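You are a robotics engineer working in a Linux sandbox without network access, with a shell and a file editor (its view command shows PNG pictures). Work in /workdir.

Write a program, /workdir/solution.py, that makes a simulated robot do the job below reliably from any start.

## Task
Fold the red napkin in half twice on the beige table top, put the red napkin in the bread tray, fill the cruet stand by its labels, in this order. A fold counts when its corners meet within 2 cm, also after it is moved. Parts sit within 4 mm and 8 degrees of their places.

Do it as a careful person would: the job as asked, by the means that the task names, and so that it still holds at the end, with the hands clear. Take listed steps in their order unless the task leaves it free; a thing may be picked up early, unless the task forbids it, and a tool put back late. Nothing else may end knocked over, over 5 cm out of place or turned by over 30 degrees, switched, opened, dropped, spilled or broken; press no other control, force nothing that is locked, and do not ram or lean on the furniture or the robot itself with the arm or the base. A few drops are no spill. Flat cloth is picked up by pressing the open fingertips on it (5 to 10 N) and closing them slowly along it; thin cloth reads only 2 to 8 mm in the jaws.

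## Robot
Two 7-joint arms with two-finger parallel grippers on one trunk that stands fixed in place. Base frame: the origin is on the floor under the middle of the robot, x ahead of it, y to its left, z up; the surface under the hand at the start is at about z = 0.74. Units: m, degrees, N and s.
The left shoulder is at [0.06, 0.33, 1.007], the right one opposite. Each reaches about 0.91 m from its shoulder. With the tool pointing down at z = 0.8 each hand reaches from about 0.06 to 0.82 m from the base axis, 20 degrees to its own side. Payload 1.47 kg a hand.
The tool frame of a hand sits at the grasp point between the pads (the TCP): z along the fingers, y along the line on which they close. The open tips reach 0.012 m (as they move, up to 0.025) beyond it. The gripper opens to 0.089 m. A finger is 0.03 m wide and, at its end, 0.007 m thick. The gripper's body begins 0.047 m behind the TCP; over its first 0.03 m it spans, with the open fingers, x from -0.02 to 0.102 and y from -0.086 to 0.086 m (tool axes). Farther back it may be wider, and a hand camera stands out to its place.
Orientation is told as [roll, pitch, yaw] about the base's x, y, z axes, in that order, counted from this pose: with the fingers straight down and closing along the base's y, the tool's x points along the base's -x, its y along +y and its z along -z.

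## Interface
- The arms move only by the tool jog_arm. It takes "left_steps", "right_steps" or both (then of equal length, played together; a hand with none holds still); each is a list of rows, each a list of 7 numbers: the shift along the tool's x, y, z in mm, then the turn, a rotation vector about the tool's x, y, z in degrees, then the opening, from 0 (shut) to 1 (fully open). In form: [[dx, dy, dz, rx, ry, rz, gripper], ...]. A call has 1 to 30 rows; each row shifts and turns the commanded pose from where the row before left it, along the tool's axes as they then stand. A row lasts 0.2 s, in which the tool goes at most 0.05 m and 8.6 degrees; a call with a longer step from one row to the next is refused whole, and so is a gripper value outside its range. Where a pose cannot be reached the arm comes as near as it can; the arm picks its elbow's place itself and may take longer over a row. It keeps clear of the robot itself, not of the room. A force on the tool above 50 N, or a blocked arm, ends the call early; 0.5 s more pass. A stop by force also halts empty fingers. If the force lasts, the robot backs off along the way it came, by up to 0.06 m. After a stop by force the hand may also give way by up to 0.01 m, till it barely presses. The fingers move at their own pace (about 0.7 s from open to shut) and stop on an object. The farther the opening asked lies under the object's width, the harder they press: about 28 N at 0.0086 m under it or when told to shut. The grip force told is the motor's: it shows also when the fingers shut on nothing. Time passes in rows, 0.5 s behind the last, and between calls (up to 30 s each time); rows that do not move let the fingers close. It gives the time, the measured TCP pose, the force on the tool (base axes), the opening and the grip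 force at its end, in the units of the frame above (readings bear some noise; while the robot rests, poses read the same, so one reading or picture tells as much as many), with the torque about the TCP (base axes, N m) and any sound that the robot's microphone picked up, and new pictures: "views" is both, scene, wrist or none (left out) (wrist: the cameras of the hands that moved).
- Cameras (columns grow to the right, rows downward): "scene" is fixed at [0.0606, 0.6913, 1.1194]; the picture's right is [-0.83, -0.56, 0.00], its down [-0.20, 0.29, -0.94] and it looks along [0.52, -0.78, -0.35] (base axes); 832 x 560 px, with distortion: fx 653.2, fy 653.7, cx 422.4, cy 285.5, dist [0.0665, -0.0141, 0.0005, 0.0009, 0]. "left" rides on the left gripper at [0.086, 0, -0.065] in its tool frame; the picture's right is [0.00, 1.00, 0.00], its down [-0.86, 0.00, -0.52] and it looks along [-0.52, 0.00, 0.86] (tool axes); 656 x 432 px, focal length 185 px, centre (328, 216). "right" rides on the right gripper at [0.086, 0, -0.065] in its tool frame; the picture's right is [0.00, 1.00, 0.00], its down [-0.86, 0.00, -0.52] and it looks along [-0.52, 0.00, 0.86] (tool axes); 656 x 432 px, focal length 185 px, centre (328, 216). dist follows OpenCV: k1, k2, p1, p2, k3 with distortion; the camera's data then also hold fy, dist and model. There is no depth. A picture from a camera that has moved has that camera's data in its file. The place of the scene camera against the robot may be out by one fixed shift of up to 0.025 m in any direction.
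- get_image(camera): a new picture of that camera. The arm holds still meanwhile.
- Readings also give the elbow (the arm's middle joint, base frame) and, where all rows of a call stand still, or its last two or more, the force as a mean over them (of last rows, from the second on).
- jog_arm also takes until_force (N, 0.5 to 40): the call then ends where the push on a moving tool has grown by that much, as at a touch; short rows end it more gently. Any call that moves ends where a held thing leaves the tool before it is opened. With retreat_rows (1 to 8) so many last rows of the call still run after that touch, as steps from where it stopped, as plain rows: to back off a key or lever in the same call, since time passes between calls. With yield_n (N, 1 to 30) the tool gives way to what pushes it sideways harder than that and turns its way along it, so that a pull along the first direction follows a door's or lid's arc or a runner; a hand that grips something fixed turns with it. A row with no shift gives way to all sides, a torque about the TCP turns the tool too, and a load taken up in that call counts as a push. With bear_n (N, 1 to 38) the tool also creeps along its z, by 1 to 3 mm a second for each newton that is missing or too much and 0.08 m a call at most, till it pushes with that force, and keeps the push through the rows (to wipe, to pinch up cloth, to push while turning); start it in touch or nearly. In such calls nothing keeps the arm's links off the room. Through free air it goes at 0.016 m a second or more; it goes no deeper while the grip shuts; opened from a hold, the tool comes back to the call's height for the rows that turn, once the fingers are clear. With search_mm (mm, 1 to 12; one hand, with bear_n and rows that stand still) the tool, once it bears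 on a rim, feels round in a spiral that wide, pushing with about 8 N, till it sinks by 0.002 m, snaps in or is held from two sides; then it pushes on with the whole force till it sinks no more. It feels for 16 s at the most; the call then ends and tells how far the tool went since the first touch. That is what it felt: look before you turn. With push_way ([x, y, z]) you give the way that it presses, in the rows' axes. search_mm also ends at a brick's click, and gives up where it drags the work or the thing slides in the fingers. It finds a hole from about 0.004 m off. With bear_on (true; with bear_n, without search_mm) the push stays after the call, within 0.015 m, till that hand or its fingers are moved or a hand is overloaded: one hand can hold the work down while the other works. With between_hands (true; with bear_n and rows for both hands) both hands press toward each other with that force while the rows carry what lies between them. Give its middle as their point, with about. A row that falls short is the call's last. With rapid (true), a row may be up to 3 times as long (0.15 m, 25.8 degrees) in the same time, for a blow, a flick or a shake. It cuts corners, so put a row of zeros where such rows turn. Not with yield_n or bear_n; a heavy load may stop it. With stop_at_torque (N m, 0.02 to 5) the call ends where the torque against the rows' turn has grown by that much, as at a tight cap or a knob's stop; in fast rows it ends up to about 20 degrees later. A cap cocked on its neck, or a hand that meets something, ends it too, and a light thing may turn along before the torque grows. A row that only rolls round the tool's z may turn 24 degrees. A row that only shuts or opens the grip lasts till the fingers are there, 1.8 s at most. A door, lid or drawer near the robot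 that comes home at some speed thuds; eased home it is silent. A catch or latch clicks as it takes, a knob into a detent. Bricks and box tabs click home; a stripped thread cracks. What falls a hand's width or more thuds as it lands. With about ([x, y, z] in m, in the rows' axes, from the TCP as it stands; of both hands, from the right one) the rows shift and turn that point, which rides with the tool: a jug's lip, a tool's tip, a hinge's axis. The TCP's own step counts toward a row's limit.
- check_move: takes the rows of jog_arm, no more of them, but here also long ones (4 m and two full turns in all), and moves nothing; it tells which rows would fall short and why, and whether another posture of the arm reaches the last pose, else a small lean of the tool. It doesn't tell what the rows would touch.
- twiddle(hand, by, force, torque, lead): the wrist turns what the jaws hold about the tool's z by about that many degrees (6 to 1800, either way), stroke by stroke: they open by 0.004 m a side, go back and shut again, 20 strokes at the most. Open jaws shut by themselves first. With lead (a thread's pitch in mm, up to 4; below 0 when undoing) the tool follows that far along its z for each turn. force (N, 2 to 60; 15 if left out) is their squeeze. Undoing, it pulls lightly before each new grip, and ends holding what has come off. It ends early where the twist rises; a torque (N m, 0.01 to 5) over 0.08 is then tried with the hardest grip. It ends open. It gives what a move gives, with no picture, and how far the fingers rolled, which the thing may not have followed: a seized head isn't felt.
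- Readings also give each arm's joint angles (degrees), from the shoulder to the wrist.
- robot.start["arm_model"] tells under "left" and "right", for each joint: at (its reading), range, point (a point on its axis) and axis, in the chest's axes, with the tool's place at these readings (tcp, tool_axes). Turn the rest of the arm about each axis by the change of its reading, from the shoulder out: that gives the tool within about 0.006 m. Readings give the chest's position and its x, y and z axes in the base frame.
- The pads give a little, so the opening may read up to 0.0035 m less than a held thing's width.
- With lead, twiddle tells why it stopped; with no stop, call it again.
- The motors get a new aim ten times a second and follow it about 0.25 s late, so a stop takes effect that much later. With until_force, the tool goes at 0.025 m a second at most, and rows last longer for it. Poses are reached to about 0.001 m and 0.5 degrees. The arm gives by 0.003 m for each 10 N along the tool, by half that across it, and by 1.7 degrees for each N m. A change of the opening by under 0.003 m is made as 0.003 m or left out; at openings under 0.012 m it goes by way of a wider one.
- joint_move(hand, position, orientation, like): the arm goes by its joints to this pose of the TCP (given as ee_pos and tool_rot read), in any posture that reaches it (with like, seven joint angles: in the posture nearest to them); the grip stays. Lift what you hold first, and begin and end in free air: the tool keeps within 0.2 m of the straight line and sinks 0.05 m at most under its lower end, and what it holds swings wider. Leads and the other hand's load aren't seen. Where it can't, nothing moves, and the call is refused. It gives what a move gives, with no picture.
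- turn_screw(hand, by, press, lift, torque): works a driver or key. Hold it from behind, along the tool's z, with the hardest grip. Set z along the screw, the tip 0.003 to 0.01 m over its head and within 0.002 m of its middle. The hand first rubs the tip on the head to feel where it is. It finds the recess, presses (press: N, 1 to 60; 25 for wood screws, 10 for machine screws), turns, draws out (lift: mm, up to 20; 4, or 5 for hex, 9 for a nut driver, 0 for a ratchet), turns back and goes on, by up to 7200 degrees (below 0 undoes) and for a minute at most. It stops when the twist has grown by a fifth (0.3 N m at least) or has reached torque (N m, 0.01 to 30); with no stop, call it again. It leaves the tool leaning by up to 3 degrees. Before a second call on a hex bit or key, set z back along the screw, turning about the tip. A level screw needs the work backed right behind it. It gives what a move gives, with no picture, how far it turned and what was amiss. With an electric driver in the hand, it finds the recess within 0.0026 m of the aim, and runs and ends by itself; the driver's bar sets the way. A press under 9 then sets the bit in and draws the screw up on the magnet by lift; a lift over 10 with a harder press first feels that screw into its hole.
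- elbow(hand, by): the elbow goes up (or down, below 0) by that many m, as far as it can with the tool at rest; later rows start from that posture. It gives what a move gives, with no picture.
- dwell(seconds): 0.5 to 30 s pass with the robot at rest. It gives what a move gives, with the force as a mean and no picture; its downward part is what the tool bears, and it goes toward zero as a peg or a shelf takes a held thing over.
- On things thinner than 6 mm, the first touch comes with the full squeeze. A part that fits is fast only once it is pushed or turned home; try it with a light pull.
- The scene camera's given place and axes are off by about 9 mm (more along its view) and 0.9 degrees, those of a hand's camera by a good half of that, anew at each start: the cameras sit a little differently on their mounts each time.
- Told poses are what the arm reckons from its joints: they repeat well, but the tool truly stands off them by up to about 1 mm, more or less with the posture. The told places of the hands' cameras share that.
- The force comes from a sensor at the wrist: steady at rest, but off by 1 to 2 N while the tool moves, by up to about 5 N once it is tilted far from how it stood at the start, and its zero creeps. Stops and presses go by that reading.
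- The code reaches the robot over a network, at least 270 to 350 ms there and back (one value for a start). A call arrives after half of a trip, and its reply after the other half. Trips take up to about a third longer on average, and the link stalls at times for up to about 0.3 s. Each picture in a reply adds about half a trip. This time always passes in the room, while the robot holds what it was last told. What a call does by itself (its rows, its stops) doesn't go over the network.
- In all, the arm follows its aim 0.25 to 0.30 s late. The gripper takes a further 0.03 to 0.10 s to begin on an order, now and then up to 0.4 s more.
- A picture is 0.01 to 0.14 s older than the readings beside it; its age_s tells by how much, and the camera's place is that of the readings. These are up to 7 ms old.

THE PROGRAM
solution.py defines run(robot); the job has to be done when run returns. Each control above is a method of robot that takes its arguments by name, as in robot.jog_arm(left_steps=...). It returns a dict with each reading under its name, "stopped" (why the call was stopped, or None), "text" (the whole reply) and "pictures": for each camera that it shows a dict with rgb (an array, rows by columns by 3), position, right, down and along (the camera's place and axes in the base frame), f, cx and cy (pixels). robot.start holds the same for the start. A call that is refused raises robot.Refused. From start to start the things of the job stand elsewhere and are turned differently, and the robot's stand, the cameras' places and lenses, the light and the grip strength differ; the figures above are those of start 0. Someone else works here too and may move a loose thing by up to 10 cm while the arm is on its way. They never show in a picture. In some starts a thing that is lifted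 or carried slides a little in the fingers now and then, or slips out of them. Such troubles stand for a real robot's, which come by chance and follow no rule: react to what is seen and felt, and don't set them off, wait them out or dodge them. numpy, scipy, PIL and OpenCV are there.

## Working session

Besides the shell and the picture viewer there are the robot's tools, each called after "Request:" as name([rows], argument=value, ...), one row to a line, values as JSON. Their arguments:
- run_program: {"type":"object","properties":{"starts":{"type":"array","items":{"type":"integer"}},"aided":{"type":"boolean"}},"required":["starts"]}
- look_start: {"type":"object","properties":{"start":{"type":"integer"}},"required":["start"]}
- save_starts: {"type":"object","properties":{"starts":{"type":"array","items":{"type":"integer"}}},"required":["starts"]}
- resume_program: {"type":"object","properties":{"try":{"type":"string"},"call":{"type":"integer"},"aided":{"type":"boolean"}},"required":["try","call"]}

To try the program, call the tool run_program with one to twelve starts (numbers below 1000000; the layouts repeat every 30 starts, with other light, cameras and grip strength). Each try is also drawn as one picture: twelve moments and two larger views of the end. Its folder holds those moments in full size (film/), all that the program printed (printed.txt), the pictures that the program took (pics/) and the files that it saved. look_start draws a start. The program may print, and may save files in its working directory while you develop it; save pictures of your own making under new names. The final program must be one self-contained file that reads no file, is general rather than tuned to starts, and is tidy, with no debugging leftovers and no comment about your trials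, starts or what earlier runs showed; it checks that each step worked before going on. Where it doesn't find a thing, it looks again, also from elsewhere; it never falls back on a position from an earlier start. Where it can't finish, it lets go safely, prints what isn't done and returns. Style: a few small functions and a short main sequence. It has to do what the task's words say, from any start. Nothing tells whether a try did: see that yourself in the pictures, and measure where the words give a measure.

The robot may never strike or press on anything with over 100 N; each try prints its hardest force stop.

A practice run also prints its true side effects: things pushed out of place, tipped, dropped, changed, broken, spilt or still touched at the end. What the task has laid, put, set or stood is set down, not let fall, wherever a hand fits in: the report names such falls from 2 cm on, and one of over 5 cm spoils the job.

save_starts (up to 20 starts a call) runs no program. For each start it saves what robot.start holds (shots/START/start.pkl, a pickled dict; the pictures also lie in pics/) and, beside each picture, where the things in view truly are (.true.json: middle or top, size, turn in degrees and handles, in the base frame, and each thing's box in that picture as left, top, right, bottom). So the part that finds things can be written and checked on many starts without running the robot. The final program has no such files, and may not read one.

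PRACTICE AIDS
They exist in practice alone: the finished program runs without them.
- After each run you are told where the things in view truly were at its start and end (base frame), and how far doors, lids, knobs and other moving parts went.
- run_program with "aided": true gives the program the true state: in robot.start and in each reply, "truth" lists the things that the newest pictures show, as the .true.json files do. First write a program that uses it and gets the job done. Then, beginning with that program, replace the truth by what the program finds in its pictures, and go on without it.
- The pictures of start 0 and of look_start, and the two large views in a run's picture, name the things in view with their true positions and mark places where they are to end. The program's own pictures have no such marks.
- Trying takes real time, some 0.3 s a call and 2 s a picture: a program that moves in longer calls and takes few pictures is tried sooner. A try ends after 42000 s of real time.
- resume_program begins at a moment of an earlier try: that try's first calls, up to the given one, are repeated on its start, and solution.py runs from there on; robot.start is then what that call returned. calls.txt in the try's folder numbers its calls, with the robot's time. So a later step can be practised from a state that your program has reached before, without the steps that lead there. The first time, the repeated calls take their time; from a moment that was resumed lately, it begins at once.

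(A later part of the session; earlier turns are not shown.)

```bash
cd /workdir && ls && wc -l src/*.py && python3 w/m6.py 037 free,thang,laid,tA2,tA3 | tail -n +231
```

```text
mk.sh
pics
runs
shots
solution.py
src
src_030
src_031
src_032
src_033
src_034
src_035
src_036
src_037
start0
w
  185 src/a_base.py
  212 src/b_rig.py
  174 src/c_find.py
  152 src/d_napkin.py
   79 src/dev.py
  276 src/e_cruets.py
  661 src/f_cloth.py
   67 src/g_main.py
 1806 total
   hang   27 z   6   1   0  17 | s -10 -15   0  -1 | splay  22  17   9   0
   layA   39 o   0   0  -1 -32 | s -16 -20  -7   0 | top 26  
   ironA  39 o   0   0  -1 -32 | s -18 -21  -6   0 | top 18 lr 
   ironA  39 o  -1   0  -1 -32 | s -18 -21  -6   0 | top 20 lr 
   seen   39 o  -1   0  -1 -32 | s -18 -21  -6   0 | top 20  seen 7
   ironB  37 o  -1   0  -1 -29 | s -21 -23  -8   0 | top 19 l 
   ironB  36 o   0   0  -1 -28 | s -20 -22  -7   0 | top 19 l 
   seen   36 o   0   0  -1 -28 | s -20 -22  -7   0 | top 19  seen 5
   tray   19 o  -7   0  -3 -17 | s -12 -15   0  -5 | top 26  seen 2
   tA1    20 o   0   0   0 -14 | s -11 -15   0  -1 | top 23 l 
   tB1    19 o   0   0   0 -12 | s -12 -14   0   0 | top 22 l 
   tray   15 o   0   0   0  -7 | s -12 -14   0   0 | top 23  seen 48
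827 0.327/0.0069 {'iron': True, 'taut': 1} sound True
   f1     far   3  -6 near   1   1 top 19 
   iron1  far   3  -7 near   0   1 top 18 r
   iron1  far   3  -9 near   0   1 top 17 r
   MID right ['0.0021', '0.0032'] LOPSIDED 3 22
   hang   44 z   4   0   1   4 | s -34 -22   0  -4 | splay  32  23  19   0
   layA   33 o   0   0  -1 -16 | s -28 -12  -5   0 | top 25  
   ironA  36 o   0  -1  -1 -16 | s -32 -15  -7   0 | top 15 lr 
   ironA  38 o   0  -1  -1 -14 | s -35 -17 -10   0 | top 19 lr 
   seen   38 o   0  -1  -1 -14 | s -35 -17 -10   0 | top 19  seen 83
   ironB  40 o  -1  -2   0 -14 | s -37 -17 -10   0 | top 15 l 
   ironB  38 o  -1  -2   0 -13 | s -36 -17 -10   0 | top 15 l 
   seen   38 o  -1  -2   0 -13 | s -36 -17 -10   0 | top 15  seen 80
   tray   25 o   0  -3  -2 -11 | s -21  -7   0   0 | top 29  seen 20
   tA1    25 o   0  -1  -1 -11 | s -22 -10  -2   0 | top 32 l 
   tB1    31 o   0  -1  -1 -12 | s -26  -8  -2   0 | top 26 l 
   tray   29 o   0   0   0 -10 | s -26  -8  -1   0 | top 20  seen 20
827 0.309/0.0099 {'iron': False, 'taut': 0} sound False
   f1     far   4  -6 near   0  -1 top 11 
   MID left ['0.0023', '0.0023'] LOPSIDED -1 -4
   hang   31 z   2   0   0  11 | s  -4  -6   0  -5 | splay  29  29  13   0
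   layA   37 o   0  -1  -7 -34 | s -10  -9  -8   0 | top 24  
   ironA  35 o  -2   0  -6 -33 | s  -6  -6  -8   0 | top 15 lr 
   ironA  35 o  -2   0  -5 -33 | s  -7  -6  -8   0 | top 15 lr 
   seen   35 o  -2   0  -5 -33 | s  -7  -6  -8   0 | top 15  seen 2
   ironB  34 o  -3   0  -5 -32 | s  -4  -7  -8   0 | top 16 l 
   ironB  34 o  -4   0  -5 -32 | s  -3  -7  -8   0 | top 16 l 
   seen   34 o  -4   0  -5 -32 | s  -3  -7  -8   0 | top 16  seen 4
   tray   27 o -26 -14   0 -16 | s   0  -6  -8  -5 | top 40  seen 19
   tA1    22 o -20 -12   0 -15 | s   0  -4  -7  -4 | top 31 l 
   tB1    23 o -20 -13   0 -16 | s   0  -2  -7  -4 | top 30 l 
   tray   16 o -10 -12   0 -16 | s  -2   0  -4  -2 | top 23  seen 17
827 0.328/0.0067 {'iron': True, 'taut': 1} sound True
   f1     far   3  -4 near  -3  -5 top 13 
   iron1  far   4  -3 near  -2  -6 top 13 lr
   iron1  far   7   7 near  -3  -1 top 11 lr
   MID left ['0.0023', '0.0027'] LOPSIDED 14 -26
   hang   32 z   6   3   0  10 | s  -1   0  -8 -24 | splay  23  10  11   0
   layA   31 o   0 -15  -9 -26 | s   0 -17 -18 -15 | top 24  
   ironA  35 o   0 -13 -10 -27 | s   0 -19 -21 -22 | top 25 lr 
   ironA  37 o   0  -8  -6 -23 | s   0 -22 -24 -29 | top 26 lr 
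   seen   37 o   0  -8  -6 -23 | s   0 -22 -24 -29 | top 26  seen 5
   ironB  40 o  -4  -6   0 -15 | s   0 -24 -29 -38 | top 25 l 
   ironB  41 o  -6  -7   0 -15 | s   0 -26 -31 -40 | top 26 l 
   seen   41 o  -6  -7   0 -15 | s   0 -26 -31 -40 | top 26  seen 53
832 0.329/0.0237 {'iron': True, 'taut': 0} sound False
   f1     far  18  -7 near  -7   6 top 18 
   iron1  far  17  -9 near  -8   5 top 18 r
   iron1  far  17  -9 near  -7   5 top 18 lr
   MID left ['0.0029', '0.0025'] LOPSIDED 7 30
   hang   54 z   5  15   0  14 | s -29 -33   0  -2 | splay  46  43  19   0
   layA   44 o   0 -13 -12 -29 | s -30 -26  -7   0 | top 25  
   ironA  43 o   0 -15 -15 -32 | s -28 -24  -7   0 | top 19 lr 
   ironA  43 o   0 -15 -15 -32 | s -28 -23  -7   0 | top 18 lr 
   seen   43 o   0 -15 -15 -32 | s -28 -23  -7   0 | top 18  seen 15
   ironB  43 o   0 -15 -12 -29 | s -30 -26  -7   0 | top 20 l 
   ironB  43 o   0 -14 -13 -30 | s -30 -24  -7   0 | top 20 l 
   seen   43 o   0 -14 -13 -30 | s -30 -24  -7   0 | top 20  seen 12
832 0.319/0.0065 {'iron': True, 'taut': 1} sound True
   f1     far   8 -24 near  -1  -4 top 23 
   iron1  far   7 -18 near  -1  -3 top 21 lr
   iron1  far  -2  -2 near  -2   0 top 14 lr
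   MID left ['0.0021', '0.0029'] LOPSIDED -12 24
   hang   61 z   9   6   0  16 | s -41 -38   0  -6 | splay  49  50  25   0
   layA   47 o   0 -11 -11 -27 | s -37 -33   0 -18 | top 27  
   ironA  37 o   0  -7 -15 -32 | s -32 -27   0 -20 | top 23 lr 
   ironA  36 o   0  -7 -18 -34 | s -30 -26   0 -21 | top 23 lr 
   seen   36 o   0  -7 -18 -34 | s -30 -26   0 -21 | top 23  seen 20
   ironB  38 o   0  -7 -21 -37 | s -29 -26   0 -24 | top 23 l 
   ironB  38 o   0  -7 -21 -37 | s -30 -26   0 -25 | top 23 l 
   seen   38 o   0  -7 -21 -37 | s -30 -26   0 -25 | top 23  seen 20
   tray   30 o   0  -2  -7 -14 | s -27 -25   0 -28 | top 35  seen 28
   tA1    30 o   0  -2  -7 -14 | s -27 -25   0 -28 | top 35 l 
   tB1    28 o  -4   0  -6 -11 | s -18 -22   0 -28 | top 34 l 
   tray   32 o  -1   0  -6 -16 | s -19 -23   0 -30 | top 30  seen 21
832 0.329/0.004 {'iron': False, 'taut': 0} sound True
   f1     far   7  -6 near  -3  -3 top 9 
   MID left ['0.0021', '0.0025'] LOPSIDED 5 8
   hang  142 z  28   0   1  32 | s -19 -89 -119   0 | splay  74  71   0  71
   layA  135 o -32   0 -94 -66 | s -28 -100 -131   0 | top 26  
   ironA 138 o -35   0 -87 -94 | s -23 -90 -138   0 | top 29 lr 
   ironA 136 o -39   0 -88 -101 | s -15 -86 -135   0 | top 35 lr 
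   seen  136 o -39   0 -88 -101 | s -15 -86 -135   0 | top 35  seen 5
832 0.33/0.0051 {'iron': True, 'taut': 1} sound True
   f1     far   4  -3 near  -7  -4 top 14 
   iron1  far   3  -1 near  -8  -4 top 11 lr
   iron1  far   2   0 near  -7  -1 top 10 lr
   MID left ['0.0021', '0.0025'] LOPSIDED 6 -7
   hang   36 z   7   4   0  15 | s  -5  -8   0  -1 | splay  32  34   2   0
   layA   32 o  -1   0 -10 -29 | s -11 -13  -4   0 | top 24  
   ironA  34 o  -1   0 -12 -31 | s -12 -13  -3   0 | top 24 lr 
   ironA  33 o  -1   0 -12 -31 | s -11 -12  -3   0 | top 23 lr 
   seen   33 o  -1   0 -12 -31 | s -11 -12  -3   0 | top 23  seen 7
   ironB  34 o  -1   0 -12 -31 | s -12 -13  -4   0 | top 23 l 
   ironB  34 o  -1   0 -12 -31 | s -12 -13  -3   0 | top 24 l 
   seen   34 o  -1   0 -12 -31 | s -12 -13  -3   0 | top 24  seen 5
   tray   26 o  -9   0  -4 -17 | s -11 -17  -3   0 | top 30  seen 6
   tA1    25 o  -9   0  -4 -16 | s -10 -17  -3   0 | top 30 l 
   tB1    24 o  -8   0  -1 -13 | s  -4   0   0  -1 | top 37 l 
   tray   23 o -11   0  -3 -16 | s  -4   0   0  -1 | top 35  seen 49
833 0.325/0.0058 {'iron': True, 'taut': 1} sound True
   f1     far   6   0 near  -2 -29 top 16 
   iron1  far   5  -1 near  -2 -29 top 13 lr
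   iron1  far   7  -1 near  -3 -27 top 14 r
833 0.278/0.0212 {'iron': False, 'taut': 0} sound False
   f1     far  15 -103 near   8  31 top 35 
833 0.294/0.0206 {'iron': True, 'taut': 1} sound False
   f1     far  27  18 near  -1 -12 top 16 
   iron1  far  24  21 near  -4  -7 top 18 lr
   iron1  far  24  20 near  -3  -7 top 17 r
833 0.324/0.0204 {'iron': True, 'taut': 0} sound False
   f1     far -18  -4 near  36  15 top 24 
   iron1  far -18  -5 near  37  13 top 25 lr
   iron1  far -19  -6 near  36  15 top 24 r
836 0.325/0.0072 {'iron': True, 'taut': 0} sound True
   f1     far   4   2 near  -3  -6 top 18 
   iron1  far   4   1 near  -6   0 top 15 lr
   iron1  far   3   3 near  -6   0 top 15 lr
   MID left ['0.0024', '0.0028'] LOPSIDED 7 -2
   hang   28 z   4   0   6   7 | s  -3  -8   0  -3 | splay  27  26   0   3
   layA   19 o   0  -2 -11 -19 | s  -7 -10   0  -2 | top 24  
   ironA  20 o   0   0 -10 -18 | s -10 -12   0  -2 | top 17 lr 
   ironA  21 o   0   0 -10 -19 | s  -9 -11   0  -2 | top 17 lr 
   seen   21 o   0   0 -10 -19 | s  -9 -11   0  -2 | top 17  seen 6
   ironB  21 o   0   0 -11 -19 | s -10 -11   0  -2 | top 17 l 
   ironB  21 o  -1   0 -10 -19 | s  -9 -11   0  -2 | top 17 l 
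   seen   21 o  -1   0 -10 -19 | s  -9 -11   0  -2 | top 17  seen 4
   tray   12 o -10  -1   0   0 | s   0  -8  -2  -6 | top 29  seen 8
   tA1     6 o   0   0   0  -1 | s  -4  -6   0  -4 | top 34 l 
   tB1     5 o  -1   0  -1  -2 | s  -3  -5   0  -4 | top 26 l 
   tray   16 o  -1   0  -2  -1 | s  -2  -5   0  -4 | top 38  seen 77
836 0.332/0.0055 {'iron': False, 'taut': 1} sound True
   f1     far   0 -21 near   8 -23 top 15 
   iron1  far   6  -5 near  10 -22 top 13 lr
   iron1  far  17   9 near   6 -18 top 13 lr
836 0.333/0.0059 {'iron': True, 'taut': 0} sound True
   f1     far   3 -18 near  10 -23 top 11 
   iron1  far  13   2 near   8 -21 top 12 lr
   iron1  far  13   6 near  13 -21 top 10 lr
839 0.317/0.0198 {'iron': True, 'taut': 1} sound False
   f1     far  10  -6 near   3   2 top 17 
   iron1  far  10  -5 near   1   2 top 17 lr
   iron1  far  10  -8 near   3   5 top 20 lr
   MID right ['0.0021', '0.0015'] LOPSIDED 22 11
   MID right ['0.0024', '0.0021'] LOPSIDED 22 11
   hang   53 z   3   3   0  30 | s -22 -19   0  -7 | splay  44  28  22   0
   layA   63 o   0  -6 -11 -52 | s -35 -22   0  -2 | top 40  
   ironA  53 o   0  -1  -1 -45 | s -27 -19   0   0 | top 26 lr 
   ironA  53 o  -4  -1   0 -47 | s -27 -20  -1   0 | top 23 lr 
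   seen   53 o  -4  -1   0 -47 | s -27 -20  -1   0 | top 23  seen 27
   ironB  52 o   0   0  -4 -49 | s -25 -19   0 -13 | top 25 l 
   ironB  56 o   0  -1 -15 -55 | s -25 -17   0 -27 | top 26 l 
   seen   56 o   0  -1 -15 -55 | s -25 -17   0 -27 | top 26  seen 175
839 0.323/0.0131 {'iron': False, 'taut': 0} sound False
   f1     far   5  -2 near  -2   1 top 24 
   MID right ['0.0021', '0.0024'] LOPSIDED -10 16
   hang   43 z   6   0   6  14 | s -14 -12   0  -9 | splay  42  35  21   0
   layA   29 o   0  -1 -10 -25 | s -14 -14   0  -2 | top 29  
   ironA  29 o   0  -1 -10 -26 | s -14 -13   0  -1 | top 17 lr 
   ironA  31 o   0  -1 -16 -28 | s -13 -13   0   0 | top 17 lr 
   seen   31 o   0  -1 -16 -28 | s -13 -13   0   0 | top 17  seen 12
   ironB  31 o   0  -1 -16 -28 | s -13 -13   0   0 | top 17 - 
   ironB  31 o   0  -1 -16 -28 | s -13 -13   0   0 | top 17 - 
   seen   31 o   0  -1 -16 -28 | s -13 -13   0   0 | top 17  seen 10
   tray   18 o   0  -1  -8 -14 | s -11 -11   0  -4 | top 32  seen 16
   tA1    17 o   0  -2  -6 -14 | s -11 -11   0  -4 | top 29 - 
   tB1    28 o  -4  -1   0  -9 | s  -1  -1  -1   0 | top 32 l 
   tray   28 o  -4  -1   0  -9 | s  -1  -1  -1   0 | top 32  seen 43
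```

```bash
cd /workdir && cat src/f_cloth.py
```

```text
# ---------------------------------------------------------------- handling cloth
# A hold is (offset, spin, lean): a hand's place, spin and lean along the line that the hands share.

PINCH_WIDTH, PINCH_Z, BLUNT = 0.04, 0.767, 0.008
STILL, LEFT_SHOULDER, CHANCE = vec(0, 0), vec(0.06, 0.33), np.random.default_rng(0)


def hold_poses(rig, holds, place, z, line, roll=0):
    """The hands' poses for these holds; with roll, the fingers lean towards the right of the line."""
    along, across = heading(line), heading(line - 90)
    return {hand: rig.arms[hand].in_reach(vec(place + offset * along, z, line + spin, lean * along + roll * across))
            for hand, (offset, spin, lean) in holds.items()}


def widened(holds, by):
    return {hand: (offset + by / 2 * np.sign(offset), spin, lean) for hand, (offset, spin, lean) in holds.items()}


def hand_spin(arm, at, axis, turn, goal):
    """A spin along this axis that leaves the wrist room to turn on by turn on its way to goal."""
    outward = bearing(np.array([at, goal]) - arm.shoulder[:2])
    spins = wrap(axis + vec(0, 180), outward[0])
    strain = np.maximum(np.abs(spins - outward[0]), np.abs(spins + turn - outward[1]))
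    return spins[(np.maximum(strain, 160) - arm.sign * np.sin(np.radians(spins + turn))).argmin()]


def room_to_pinch(scene, pose, stroke=STILL, *but):
    """Whether both fingertips would rest on the table there, not too near the robot and clear of all else."""
    on_table = abs(tool_axes(pose)[2, 1]) < 0.08 and pose[0] > scene.table[0] - 0.36 and pose[1] < scene.table[1] + 0.345
    places = pose[:3] + np.array([vec(STILL, -0.005), vec(stroke, -0.005)])
    if not on_table or pose[0] < 0.24 or norm(places[:, :2] - LEFT_SHOULDER).min() < 0.243:
        return False
    return room_for(*hand_balls(places, tool_axes(pose), PINCH_WIDTH), scene.obstacles(*but)).min() > 0.003


def hands_apart(poses):
    (left, radii), (right, _) = (hand_balls(pose[:3], tool_axes(pose), PINCH_WIDTH) for pose in poses.values())
    return (norm(left[:, None] - right) - radii[:, None] - radii).min() > 0.02


def touch_down(rig, poses, opening):
    """Bring the fingertips from above to just over the table; rises again if something is in the way."""
    stopped = rig.move({hand: [dict(to=pose + (0, 0, 0.08, 0, 0, 0), opening=opening), dict(to=pose, rows=3)]
                        for hand, pose in poses.items()}, step=0.048)
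    if stopped:
        rig.move({hand: dict(by=(0, 0, 0.06)) for hand in poses})
    return not stopped


def pinch(rig, poses, outward=STILL, force=7, layers=None):
    """Pinch up the cloth at each hand's pose and lift it a little; lets go again unless all hands hold some.

    At an edge that faces outward the inner finger stands still, so that the rest of the cloth stays put.
    Where several layers have to be caught, layers gives the hand and the least and most that its jaws then read.
    """
    if not touch_down(rig, poses, PINCH_WIDTH):
        return False
    for _ in range(3):
        if (gap := max(map(rig.width, poses))) > 0.015:
            rig.opening.update(dict.fromkeys(poses, gap))
            shut = dict(opening=0, by=vec(outward * (0.003 - gap / 2), 0), rows=gap / (0.004 if outward.any() else 0.007))
            rig.move({hand: [dict(rows=5), shut] for hand in poses}, bear_n=force)
    rig.move({hand: dict(by=(0, 0, 0.02)) for hand in poses})
    peek(rig, 'pinched', *(layers[:1] if layers else []))
    if holds_cloth(rig, poses) and (layers is None or layers[1] < rig.width(layers[0]) < layers[2]):
        return True
    rig.move({hand: dict(z=pose[2] + 0.004) for hand, pose in poses.items()})
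    let_go(rig, poses, outward, PINCH_WIDTH + 0.005)
    return False


def holds_cloth(rig, hands):
    return all(0.0006 < rig.width(hand) < 0.02 for hand in hands)


def let_go(rig, hands, way=None, opening=PINCH_WIDTH):
    """Open the fingers and rise. Given a way, one finger holds the cloth down and the other strokes it flat that way."""
    if way is None:
        rig.move({hand: dict(opening=opening, rows=3) for hand in hands})
    else:
        stroke = dict(opening=opening, by=vec(way * (opening / 2 - 0.002), -1.3 * opening ** 2), rows=opening / 0.006)
        rig.move({hand: [dict(rows=5), stroke] for hand in hands}, bear_n=7)
    rig.move({hand: dict(by=(0, 0, 0.07), rows=3) for hand in hands})


def iron(rig, scene, poses, way, *but):
    """Press shut fingertips on the cloth, where there is room; one holds it down while the other strokes it this way."""
    poses = {hand: pose for hand, pose in poses.items() if room_to_pinch(scene, pose, 0.065 * way, *but)}
    log('  IRON', *poses)
    if poses and touch_down(rig, poses, 0.004):
        let_go(rig, poses, way, 0.085)


def close_astride(rig, poses, way, gaps, rise, still, force):
    """Bear down and close the fingers through these gaps, with the outer one, towards way, lower by rise.

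    The outer finger (still = 1) or the inner one (-1) stays at the place of its hand's pose.
    """
    slopes = np.minimum(rise / (gaps + 0.007), 0.2)
    shifts = np.c_[np.outer(FINGERTIP * slopes - still * gaps / 2, way), (gaps / 2 + 0.007) * slopes - 1.3 * gaps ** 2,
                   0 * gaps, -np.outer(np.degrees(slopes), way)]
    if touch_down(rig, {hand: pose + shifts[0] + (0, 0, 0.004, 0, 0, 0) for hand, pose in poses.items()}, gaps[0]):
        rig.move({hand: [dict(rows=6), *(dict(by=step[:3], lean=pose[4:] + shift[4:], opening=gap) for step, shift, gap
                                         in zip(np.diff(shifts, axis=0), shifts[1:], gaps[1:])), dict(rows=2)]
                  for hand, pose in poses.items()}, bear_n=force)
    log('  ASTRIDE', *[(h, round(1000 * (rig.pose(h)[2] - p[2] - shifts[-1, 2]), 1), rig.reading[h + '_wrist_force'], rig.width(h)) for h, p in poses.items()])


def sweep_up(rig, poses, outward, depth, rise, least):
    """Grip all layers at an edge: the inner finger stands this deep inside it and the outer one sweeps in over the table.

    Lets go again unless the jaws of all hands then read at least least.
    """
    start = vec(0.7 * depth * outward, 0, 0, 0, 0)
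    poses = {hand: rig.arms[hand].in_reach(pose + start) - start for hand, pose in poses.items()}
    close_astride(rig, poses, outward, np.linspace(depth + 0.005, 0, 14), rise, -1, 10)
    rig.move({hand: dict(opening=0) for hand in poses})
    peek(rig, 'swept', *poses)
    if all(least < rig.width(hand) < 0.02 for hand in poses):
        return True
    let_go(rig, poses, outward, depth)
    return False


def draw_taut(rig, holds, line, longest):
    """Part the hands until the hanging cloth is taut between them; returns the holds for that width."""
    def span():
        return norm(rig.pose("left")[:2] - rig.pose("right")[:2])

    rig.move({"right": dict(by=vec((span() - longest) * heading(line), 0))}, until_force=2.5, step=0.002)
    log('  taut', round(2 * holds["left"][0], 4), round(span(), 4), round(longest, 4))
    return widened(holds, span() - 0.003 - 2 * holds["left"][0])


def carry(rig, holds, stops, roll=0):
    """Take the held cloth through (place, height, line, rows) stops."""
    poses = [(hold_poses(rig, holds, place, z, line, roll), rows) for place, z, line, rows in stops]
    return rig.move({hand: [dict(to=pose[hand], rows=rows) for pose, rows in poses] for hand in holds}, step=0.048)


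def hoist(rig, holds, lines, place, z):
    """Lift the held cloth clear and bring it to hang over a place, turning it from one line to the other."""
    here = np.mean([rig.pose(hand)[:2] for hand in holds], 0)
    return carry(rig, holds, [(here + share * (place - here), z - 0.1 * (1 - share) * (z > 1), np.interp(share, (0, 1), lines), 3)
                              for share in (0.1, 0.6, 1, 1)])


def lay(rig, holds, lines, end, side, length):
    """Lift cloth that will hang by this length and lay it down as far as end.

    The hands move to the right of their line, or with side -1 to its left. If they are held up, the left goes on alone.
    """
    way, touch, line = side * heading(lines[1] - 90), TABLE_Z + 0.002 + length, lines[1]
    start, low = end - (length - 0.01) * way, PINCH_Z + 0.002
    landing = [(start + 0.02 * way, touch - 0.012, line, 3), (end - 0.015 * way, low + 0.016, line, length / 0.026), (end, low, line, 2)]
    if (hoist(rig, holds, lines, start - 0.03 * way, touch + 0.03) or carry(rig, holds, landing)) and rig.pose("left")[2] > 0.82:
        log('HELD UP')
        rig.move({"right": [dict(opening=PINCH_WIDTH, rows=3), dict(by=(0, 0, 0.05))]})
        middle = (start + end) / 2 + (0, 0.06)
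        rig.move({"left": [dict(to=middle, z=1.1), dict(to=rig.arms["left"].in_reach(vec(middle, low + 0.01, rig.pose("left")[3], 0, 0)))]})
    peek(rig, 'laid')


# ---------------------------------------------------------------- spreading the napkin

def hem_spots(napkin, first, last, way, depth=0.021):
    """Choices of (place, outward) for pinching near both ends of a straight stretch of outline, and the way inward."""
    along = unit(napkin.at(last) - napkin.at(first))
    inward = depth * way * left_of(along)
    return [[(napkin.at(end + side * way * slide) + inward, -side * along) for slide in (7, 14, 21, 28)]
            for end, side in ((first, 1), (last, -1))], inward


def lifting_pairs(napkin, free_side, turn):
    """Pairs of places that may be neighbouring corners, as (merit, choices, inward or None).

    What hung lowest, towards free_side, is the surest; with turn, the right edge comes first.
    """
    angles, free = napkin.angles(12), free_side * (napkin.outline - napkin.outline.mean(0))[:, 0]
    for pair in map(list, itertools.combinations(napkin.tips(), 2)):
        tips = napkin.outline[pair]
        outward = [unit(napkin.at(tip) - (napkin.at(tip - 12) + napkin.at(tip + 12)) / 2) for tip in pair]
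        merit = (np.interp(norm(tips[0] - tips[1]), (0, SIDE, 0.34, 0.5), (0, 0.48, 0.48, 0)) + 2 * free[pair].max()
                 - 0.0015 * np.maximum(angles[pair] - 90, 0).sum())
        yield (merit - (napkin.area > 0.7),
               [[(tip - depth * out, out) for depth in (0.019, 0.03, 0.045)] for tip, out in zip(tips, outward)], None)
    for tip, way in itertools.product(napkin.tips(), (-1, 1) if free_side else ()):
        count = napkin.straight_run(tip, way)
        pair = [tip, min((tip + way * np.arange(max(count - 20, 0), count + 1)) % len(angles), key=lambda i: angles[i])]
        length, blunt = norm(napkin.at(pair[0]) - napkin.at(pair[1])), np.minimum(np.abs(angles[pair] - 90), 60)
        if length > 0.17:
            yield (0.3 + 1.5 * length + np.sort(free[pair]) @ (0.3, 2) - blunt @ (0.002, 0.001), *hem_spots(napkin, *pair, way))
    if napkin.area > 0.85:
        ends, flaws = norm(napkin.corners()[:, None] - napkin.outline).argmin(1), napkin.flaws()
        for side, liking in enumerate((0.03 if turn else -0.007, 0.008 * free_side, -0.1, -0.008 * free_side)):
            yield 2 + liking - flaws[side], *hem_spots(napkin, *ends[[side, side - 3]], 1)


def plan_pinches(rig, scene, choices):
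    """Poses for both hands at the first free choices, the line between them, and the holds along it."""
    spots = [next(((at, out) for at, out in end if room_to_pinch(scene, vec(at, PINCH_Z, bearing(out), 0, 0))), None)
             for end in choices]
    if None in spots:
        return None
    spots.sort(key=lambda spot: -spot[0] @ (0.2, 1))
    across = spots[0][0] - spots[1][0]
    line, poses, holds = wrap(bearing(across), 90), {}, {}
    for (hand, arm), (at, out) in zip(rig.arms.items(), spots):
        turn, offset = wrap(90 * arm.sign - bearing(out), 90 - line), arm.sign * (norm(across) / 2 + 0.003)
        spin = hand_spin(arm, at, bearing(out), turn, scene.spread + (-0.15, offset))
        poses[hand], holds[hand] = arm.in_reach(vec(at, PINCH_Z, spin, 0, 0)), (offset, spin + turn - 90, 0)
    if all(room_to_pinch(scene, pose) for pose in poses.values()) and hands_apart(poses):
        if hands_apart(hold_poses(rig, holds, scene.spread, 1, 90)):
            return poses, line, holds
    return None


def lay_out(rig, scene, holds, line, free_side):
    """Lay the napkin, held by a hem, flat with its free edge far from the robot (1) or near it (-1)."""
    lay(rig, holds, (line, 90), scene.spread - (0.124 * free_side, 0), -free_side, SIDE - 0.02)
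    let_go(rig, holds, vec(-free_side, 0))
    return free_side


def shake_out(rig, scene, poses, line, holds, inward, face):
    """Lift the napkin by two places and lay it out, with face -1 the other side up; returns the side of its free edge."""
    log('pair', inward is not None, False, poses['left'].round(2), poses['right'].round(2))
    if not pinch(rig, poses, STILL if inward is None else -unit(inward)):
        return None
    if inward is not None:
        return lay_out(rig, scene, holds, line, face * np.sign(heading(line - 90) @ inward))
    middle = scene.spread
    carry(rig, widened(holds, 0.04), [(middle + (0, 0.04), 1.0, 90, 1)])
    rig.move({"right": dict(to=vec(middle[0], rig.pose("left")[1] - 0.37))}, until_force=2.5)
    span = min(rig.pose("left")[1] - rig.pose("right")[1] - 0.01, 0.3)
    lay(rig, widened(holds, span - 2 * holds["left"][0]), (90, 90), middle - (0.11, 0), -1, 0.25)
    let_go(rig, holds)
    return 1


def draw_out(rig, scene, pose, length=0.24):
    """Lift the napkin with the left hand alone, to hang by about this length, and lay it in the open."""
    rig.rest("right")
    if pinch(rig, {"left": pose}):
        lay(rig, {"left": (0, pose[3] - 90, 0)}, (90, 90), scene.spread + (-0.07, 0.03), -1, length)
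        let_go(rig, ["left"])
    gather(rig, scene.spread)
    return 1


def fetch(rig, scene, napkin):
    """Draw out a napkin that two hands cannot get at."""
    log('pair F F')
    spots = napkin.outline[::5] + 0.025 * left_of(unit(np.roll(napkin.outline, -3, 0) - np.roll(napkin.outline, 3, 0)))[::5]
    for spot, spin in itertools.product(sorted(spots, key=lambda spot: norm(spot - scene.spread + (0.1, -0.1))), (0, 45, -45, 90)):
        if room_to_pinch(scene, vec(spot, PINCH_Z, spin, 0, 0)):
            if room_to_pinch(scene, pose := rig.arms["left"].in_reach(vec(spot, PINCH_Z, spin, 0, 0))):
                return draw_out(rig, scene, pose)
    raise Failed("the napkin cannot be reached")


def take_out(rig, scene, towards=STILL):
    """Lift the napkin out of the tray by its top layer, as far towards a corner as there is room, so that it falls open."""
    rig.rest("right")
    rig.travel("left", vec(scene.tray[:2] + (0, 0.03), 0.95, scene.tray[2], 0, 0))
    rig.move({"left": dict(opening=OPEN)})
    spots = scene.tray[:2] + grid(*[np.linspace(-0.045, 0.045, 7)] * 2) @ heading(scene.tray[2] + vec(0, 90))
    view = rig.look("left")
    red = view.sample(redness(view), at_height(spots[:, None] + 0.02 * heading(vec(0, 90, 180, 270)), TABLE_Z + 0.01)) > 0.25
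    if not red.any():
        raise Failed("the napkin is not in sight")
< truncated lines 274-382 >
...edge_facing(napkin, way):
    """The ends of the napkin's edge that faces this way, anticlockwise, and the way that it truly faces."""
    ends = np.array([napkin.corner(way + side * left_of(way)) for side in (-1, 1)])
    return ends, -left_of(unit(ends[1] - ends[0]))


def free_corners(rig, place, way):
    """The two corners that lie ahead of the hands, each as its own hand sees it, and how much the blunter one lacks."""
    found, missing = [], 0
    for hand in HANDS:
        napkin = Napkin([rig.look(hand)], place)
        where = way + unit(rig.pose(hand)[:2] - place), (napkin.outline - place) @ way > 0.045
        found.append(napkin.corner(*where))
        missing = max(missing, napkin.square_corner(*where)[1])
    return np.array(found), missing


def line_up(rig, holds, place, line, side):
    """Lower the held edge by steps, following the edge under it as that shifts; returns the place and line it ends at.

    The fingers lean outward on the way down, so that the flap beyond them is not tucked under.
    """
    for height in (0.02, 0.01):
        carry(rig, holds, [(place, PINCH_Z + height, line, 5)], 18 * side)
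        way, rig.robot.tag = side * heading(line - 90), f'laid{height}'
        left, right = (overhang(rig.look(hand), place + (offset - 0.015 * np.sign(offset)) * heading(line) + FLAP * way, way)
                       for hand, (offset, _, _) in holds.items())
        log('  overhang', round(left, 4), round(right, 4), place, round(line, 2)); nap('lineup')
        place, line = place + (left + right) / 2 * way, line - side * np.degrees((left - right) / (2 * holds["left"][0] + 0.03))
    carry(rig, holds, [(place, PINCH_Z + 0.004, line, 3)])
    return place, line


def drape(rig, holds, line, way, edge):
    """Lift the napkin, held by a hem, and lay its lower half down, to end at this place and face this way.

    Returns the holds, the free corners and how much the blunter one lacks.
    """
    hoist(rig, holds, (line, FOLD_LINE), edge + 0.025 * way, PINCH_Z + SIDE)
    if holds_cloth(rig, holds):
        holds = draw_taut(rig, holds, FOLD_LINE, 2.06 * holds["left"][0] + 0.006)
        carry(rig, holds, [(edge - back * way, PINCH_Z + height, FOLD_LINE, rows) for back, height, rows in
                           ((-0.01, 0.289, 2), (0.06, 0.267, 3), (0.2, 0.141, 7), (0.195, 0.108, 2), (0.14, 0.085, 4))])
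    if not holds_cloth(rig, holds):
        raise Failed("the napkin has slipped")
    rig.robot.tag = 'half'
    targets, missing = free_corners(rig, edge - 0.14 * way, way)
    log('targets', targets.round(3).tolist(), 'span', round(norm(targets[0] - targets[1]), 3), (targets - edge) @ way, 'missing', round(missing, 4)); nap('half')
    return holds, targets, missing


def close_fold(rig, holds, targets, side):
    """Set the held corners down on these free ones and stroke them flat; returns the way that the hems face."""
    line = np.clip(bearing(targets[0] - targets[1]), FOLD_LINE - 8, FOLD_LINE + 8)
    place, line = line_up(rig, holds, targets.mean(0) - (FLAP + 0.005) * side * heading(line - 90), line, side)
    way = side * heading(line - 90)
    let_go(rig, holds, way)
    if touch_down(rig, hold_poses(rig, widened(holds, -0.022), place - 0.004 * way, PINCH_Z + 0.002, line), 0.004):
        let_go(rig, holds, way, 0.052)
    return way


def first_fold(rig, scene, ends):
    """Fold the flat napkin in half by the hem with these ends.

    Returns the way that the hems then face, or None if it came to no fold, and whether the lower hem lay smooth.
    """
    (poses, line, holds), outward = hem_holds(rig, ends), -left_of(unit(ends[1] - ends[0]))
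    log('pair', True, False, poses['left'].round(2), poses['right'].round(2))
    if not pinch(rig, poses, outward):
        return None, False
    side = np.sign(heading(line - 90) @ outward)
    way = side * heading(FOLD_LINE - 90)
    edge = hem_place(scene.table, way)
    try:
        holds, targets, missing = drape(rig, holds, line, way, edge)
    except Failed:
        carry(rig, holds, [(edge - 0.18 * way, PINCH_Z + height, FOLD_LINE, 5) for height in (0.09, 0.012)])
        let_go(rig, holds)
        return None, False
    lacking = max(missing, 0.326 - norm(targets[0] - targets[1]))
    return close_fold(rig, holds, targets, side), lacking < 0.012 * slack(rig)


def iron_first_fold(rig, scene, hem_way):
    """Press the crease flat at both ends and stroke the top layer from there to the hem."""
    ends, outward = edge_facing(look_at_napkin(rig, scene.spread), -hem_way)
    for depth in (0.014, 0.085):
        choices = [edge_holds(rig, ends, depth, inset)[0] for inset in (0.028, 0.055)]
        iron(rig, scene, max(choices, key=lambda poses: sum(room_to_pinch(scene, pose) for pose in poses.values())), -outward)
        state('iron1')


def hem_gap(rig, hem_way):
    """How far apart the corners lie after the first fold, at the worse end; each hand looks at the end below it."""
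    rig.move({hand: dict(by=vec(0.03 * hem_way, 0), opening=0.004) for hand in HANDS})
    middle, gaps = (rig.pose("left") + rig.pose("right"))[:2] / 2, []
    for hand in HANDS:
        rig.robot.tag = 'hems'
        view, ways = rig.look(hand), np.array([unit(rig.pose(hand)[:2] - middle), hem_way])
        corners = open_corner(view, Napkin([view], middle), ways, TABLE_Z + 0.002)
        gaps.append(norm(corners[:, None] - corners).max())
        log('HEMGAP', hand, round(1000 * gaps[-1]), ((corners - corners[-1]) @ ways.T * 1000).round().tolist()); state('hem', ways)
    return max(gaps)


def middle_line(napkin, hem_way):
    """Both ends of the line that halves the doubled napkin, square to its hem; the end at the hem comes last."""
    along, middle = heading(wrap(bearing(hem_way) + 90, 0, 180)), napkin.outline.mean(0)
    near, far = (napkin.crossings(middle + end * along, hem_way)[1] for end in (-0.11, 0.11))
    along = unit(far - near)
    hem_way = left_of(along) * np.sign(left_of(along) @ hem_way)
    hem = (napkin.outline - near)[(napkin.outline - near) @ hem_way > -0.04] @ along
    return napkin.crossings(near + (hem.min() + hem.max()) / 2 * along, hem_way)


def lopsided(view, middle, along, hem_way):
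    """By how much the near half of a napkin held at its middle outreaches the far half, along the hem and across it."""
    offsets = grid(np.arange(-0.18, 0.18, 0.001), np.arange(0, 0.13, 0.001))
    points = at_height(middle + offsets @ [along, hem_way], TABLE_Z + 0.003)
    red = view.sample(cv2.erode(redness(view), np.ones((2, 2))), points) > 0.25
    near, far = offsets[np.where(red[:, None], offsets @ [[-0.5, 0.5], [1, 1]], -1).argmax(0)]
    return vec(-near[0] - far[0], near[1] - far[1])


def pinch_middle(rig, scene, hem_way):
    """Pinch up both layers of the doubled napkin along their middle; returns the holds and their line, or None."""
    hem_hand = HANDS[int(hem_way[1] < 0)]
    leans = (-13, 6) if hem_hand == "left" else (-3, 13)
    for _ in range(3):
        napkin = look_at_napkin(rig, scene.spread)
        if not 0.43 < napkin.area < 0.58:
            return None
        ends = middle_line(napkin, hem_way)
        hem_way = unit(ends[1] - ends[0])
        poses, line, holds = edge_holds(rig, ends, 0, 0.019, leans)
        rig.move({hand: [dict(to=pose, by=(0, 0, 0.08)), dict(by=(0, 0, -0.04))] for hand, pose in poses.items()})
        rig.robot.tag = 'hover'
        ends[1] += np.clip(overhang(rig.look(hem_hand), ends[1], hem_way), -0.008, 0.008) * hem_way
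        poses, line, holds = edge_holds(rig, ends, 0, 0.019, leans)
        along = heading(line - 90)
        log('MID', hem_hand, ends.round(4).tolist(), {h: p.round(4).tolist() for h, p in poses.items()}); state('pre', np.array([along, hem_way]))
        if pinch(rig, poses, STILL, 10, (hem_hand, 0.002, 0.012)):
            rig.move({hand: dict(by=(0, 0, 0.025)) for hand in holds})
            rig.robot.tag = 'mid'
            longer, wider = lopsided(rig.look(hem_hand), ends.mean(0), along, hem_way)
            log('LOPSIDED', round(1000 * longer), round(1000 * wider)); state('mid')
            return holds, line
    return None


def second_fold(rig, scene, holds, line):
    """Lift the doubled napkin, held along its middle, so that its halves hang together, and draw them out on the table.

    Returns the place of the fold and the way that the open end faces.
    """
    lines = line, np.interp(scene.table[0], (0.56, 0.71), (115, 90))
    line, along, end = lines[1], heading(lines[1] - 90), scene.table + (max(-0.295, 0.33 - scene.table[0]), 0.13)
    hoist(rig, holds, lines, end + 0.255 * along, PINCH_Z + 0.175)
    WAYS[0] = np.array([along, left_of(along) * np.sign(left_of(along) @ WAYS[0][1])])
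    peek(rig, 'hang', 'scene'); state('hang')
    if VAR['taut']:
        holds = draw_taut(rig, holds, line, 2 * holds["left"][0] + 0.014)
        state('thang')
    carry(rig, holds, [(end + ahead * along, PINCH_Z + height, line, rows) for ahead, height, rows in LANDING])
    peek(rig, 'layA', 'left'); state('layA')
    let_go(rig, holds, -along, 0.045)
    state('free')
    level = {hand: (offset, spin, -4 * np.sign(offset)) for hand, (offset, spin, _) in holds.items()}
    for depth in (-0.008, 0.06):
        iron(rig, scene, hold_poses(rig, level, end + depth * along, PINCH_Z, line), along)
        state('ironA')
    return end - 0.02 * along, along


def inspect(rig, scene, middle, ways, floor):
    """Look closely with the left hand at the folded napkin; returns it and the corners that show at its open corner."""
    place = middle + (0.015, 0.1) @ ways
    for height in (0.82, 0.85, 0.89):
        pose = rig.arms["left"].in_reach(vec(place, height, wrap(bearing(ways[0]), bearing(place - LEFT_SHOULDER)), 0, 0))
        if room_for(*hand_balls(pose[:3], tool_axes(pose), OPEN), scene.obstacles()) > 0.008:
            break
    rig.move({"left": [dict(to=pose, z=max(height, 0.86), opening=OPEN), dict(to=pose)]})
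    rig.robot.tag = 'inspect'
    view = rig.look("left")
    napkin = Napkin([view], middle, floor + 0.003)
    return napkin, open_corner(view, napkin, ways, floor + 0.003)


def astride(rig, place, way, floor):
    """The left hand's pose with its shut fingertips on the floor at this place, to open along this way."""
    spin = wrap(bearing(way) + 90, bearing(place - LEFT_SHOULDER) + 45, 180)
    return rig.arms["left"].in_reach(vec(place, floor + FINGERTIP, spin, 0, 0))


def iron_across(rig, scene, napkin, way, aside, depth, floor):
    """Iron the folded napkin this way with the left hand, from this deep inside its fold and so far beside its middle."""
    start = napkin.crossings(napkin.outline.mean(0) + aside, way)[0] + depth * way
    iron(rig, scene, {"left": astride(rig, start, way, floor + 0.003)}, way, "tray")


def draw_top_out(rig, scene, corners, ways, floor, rise):
    """Pin the lower layers with one finger and draw the top one out to them with the other; tells whether there was room."""
    short = (corners @ ways.T).max(0) - ways @ corners[-1]
    way, other, short = ways[short.argmax()], ways[1 - short.argmax()], short.max()
    if not 0.013 < short < 0.05:
        return False
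    pin = corners[-1] + (short - 0.007) * way - 0.02 * other
    pose = astride(rig, pin, way, floor)
    if room_for(*hand_balls(pose[:3], tool_axes(pose), 0.02), scene.obstacles("tray")) < 0.004:
        return False
    if floor > TABLE_Z and np.abs(ways @ (pin - scene.tray[:2])).max() > 0.087:
        return False
    close_astride(rig, {"left": pose}, way, np.linspace(short + 0.005, 0.014, int(short / 0.0045)), rise, 1, 4)
    rig.move({"left": dict(by=(0, 0, 0.045), rows=2)})
    return True


def even_out(rig, scene, middle, ways, floor, limit):
    """Bring the folded napkin's corners together as far as may be; returns the napkin and how far apart they lie."""
    for rise in (0.004, 0.0025, 0.004, 0.0055, None):
        napkin, corners = inspect(rig, scene, middle, ways, floor)
        gap = norm(corners[:, None] - corners).max() if 0.2 < napkin.area < 0.34 else SIDE
        log('GAP', round(1000 * gap), ((corners - corners[-1]) @ ways.T * 1000).round().tolist(), round(napkin.area, 3), rise); state('seen', ways)
        if not (rise and limit < gap < 0.06 and draw_top_out(rig, scene, corners, ways, floor, rise)):
            break
    rig.move({"left": dict(z=0.9)})
    return napkin, gap


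# ---------------------------------------------------------------- putting the napkin in the tray

FOLD_DEPTH, ALONE = 0.052, {"left": (0, 0, 0)}


def slide(rig, start, end, turn):
    """Press on the napkin's middle, and slide and turn it on the table."""
    arm = rig.arms["left"]
    spin = bearing(start - arm.shoulder[:2]) + 45 - turn / 2
    if touch_down(rig, {"left": arm.in_reach(vec(start, PINCH_Z - 0.002, spin, 0, 0))}, 0.08):
        rig.move({"left": [dict(rows=5), dict(by=vec(end - start, 0), spin=spin + turn)]}, step=0.015, bear_n=6)
        rig.move({"left": dict(by=(0, 0, 0.07), rows=3)})


def grip_middle(rig, napkin, way, rise, least):
    """Grip all layers at the middle of the edge that faces this way; tells whether that worked."""
    ends, outward = edge_facing(napkin, way)
    pose = astride(rig, napkin.crossings(ends.mean(0), outward)[1] - FOLD_DEPTH * outward, outward, TABLE_Z)
    return sweep_up(rig, {"left": pose}, outward, FOLD_DEPTH, rise, least)


def grip_fold(rig, scene, way, rise, least):
    """Find the tray and the napkin before it anew, and grip all layers at the second fold; tells whether that worked."""
    rig.travel("left", vec(scene.tray[:2] - 0.2 * way, 0.98, 0, 0, 0))
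    rig.move({"left": dict(opening=OPEN)})
    rig.robot.tag = 'slid'
    views = [rig.look("left")]
    napkin = Napkin(views, scene.tray[:2] - 0.25 * way)
    tray, fit = find_tray(views, scene.tray, (0.02, 0.02, 9))
    log('tray', scene.tray, tray, fit, 'RISE', rise); state('slid')
    if fit > 0.4:
        scene.tray = tray
    return grip_middle(rig, napkin, way, rise, least)


def put_in_tray(rig, scene, napkin, open_way):
    """Draw the folded napkin by its second fold over the tray's rim; tells whether it could be gripped."""
    way, corners = heading(scene.tray[2] - 90), napkin.corners()
    facing = max(left_of(unit(corners - np.roll(corners, -1, 0))), key=lambda out: -out @ open_way)
    slide(rig, corners.mean(0), scene.tray[:2] - 0.25 * way, wrap(bearing(way) - bearing(facing)))
    if not any(grip_fold(rig, scene, way, *grip) for grip in ((0.003, 0.004), (0.0015, 0.004), (0.0015, 0.0006))):
        return False
    state('tgrip')
    middle, line, high = scene.tray[:2], scene.tray[2], PINCH_Z + 0.08
    carry(rig, ALONE, [(middle - 0.15 * way, high, line, 6), (middle - 0.07 * way, high, line, 6)])
    carry(rig, ALONE, [(middle, PINCH_Z + 0.04, line, 6), (middle + 0.04 * way, PINCH_Z + 0.02, line, 4),
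                       (middle + 0.04 * way, PINCH_Z + 0.01, line, 2)])
    state('laid')
    let_go(rig, ALONE, way)
    return True
```

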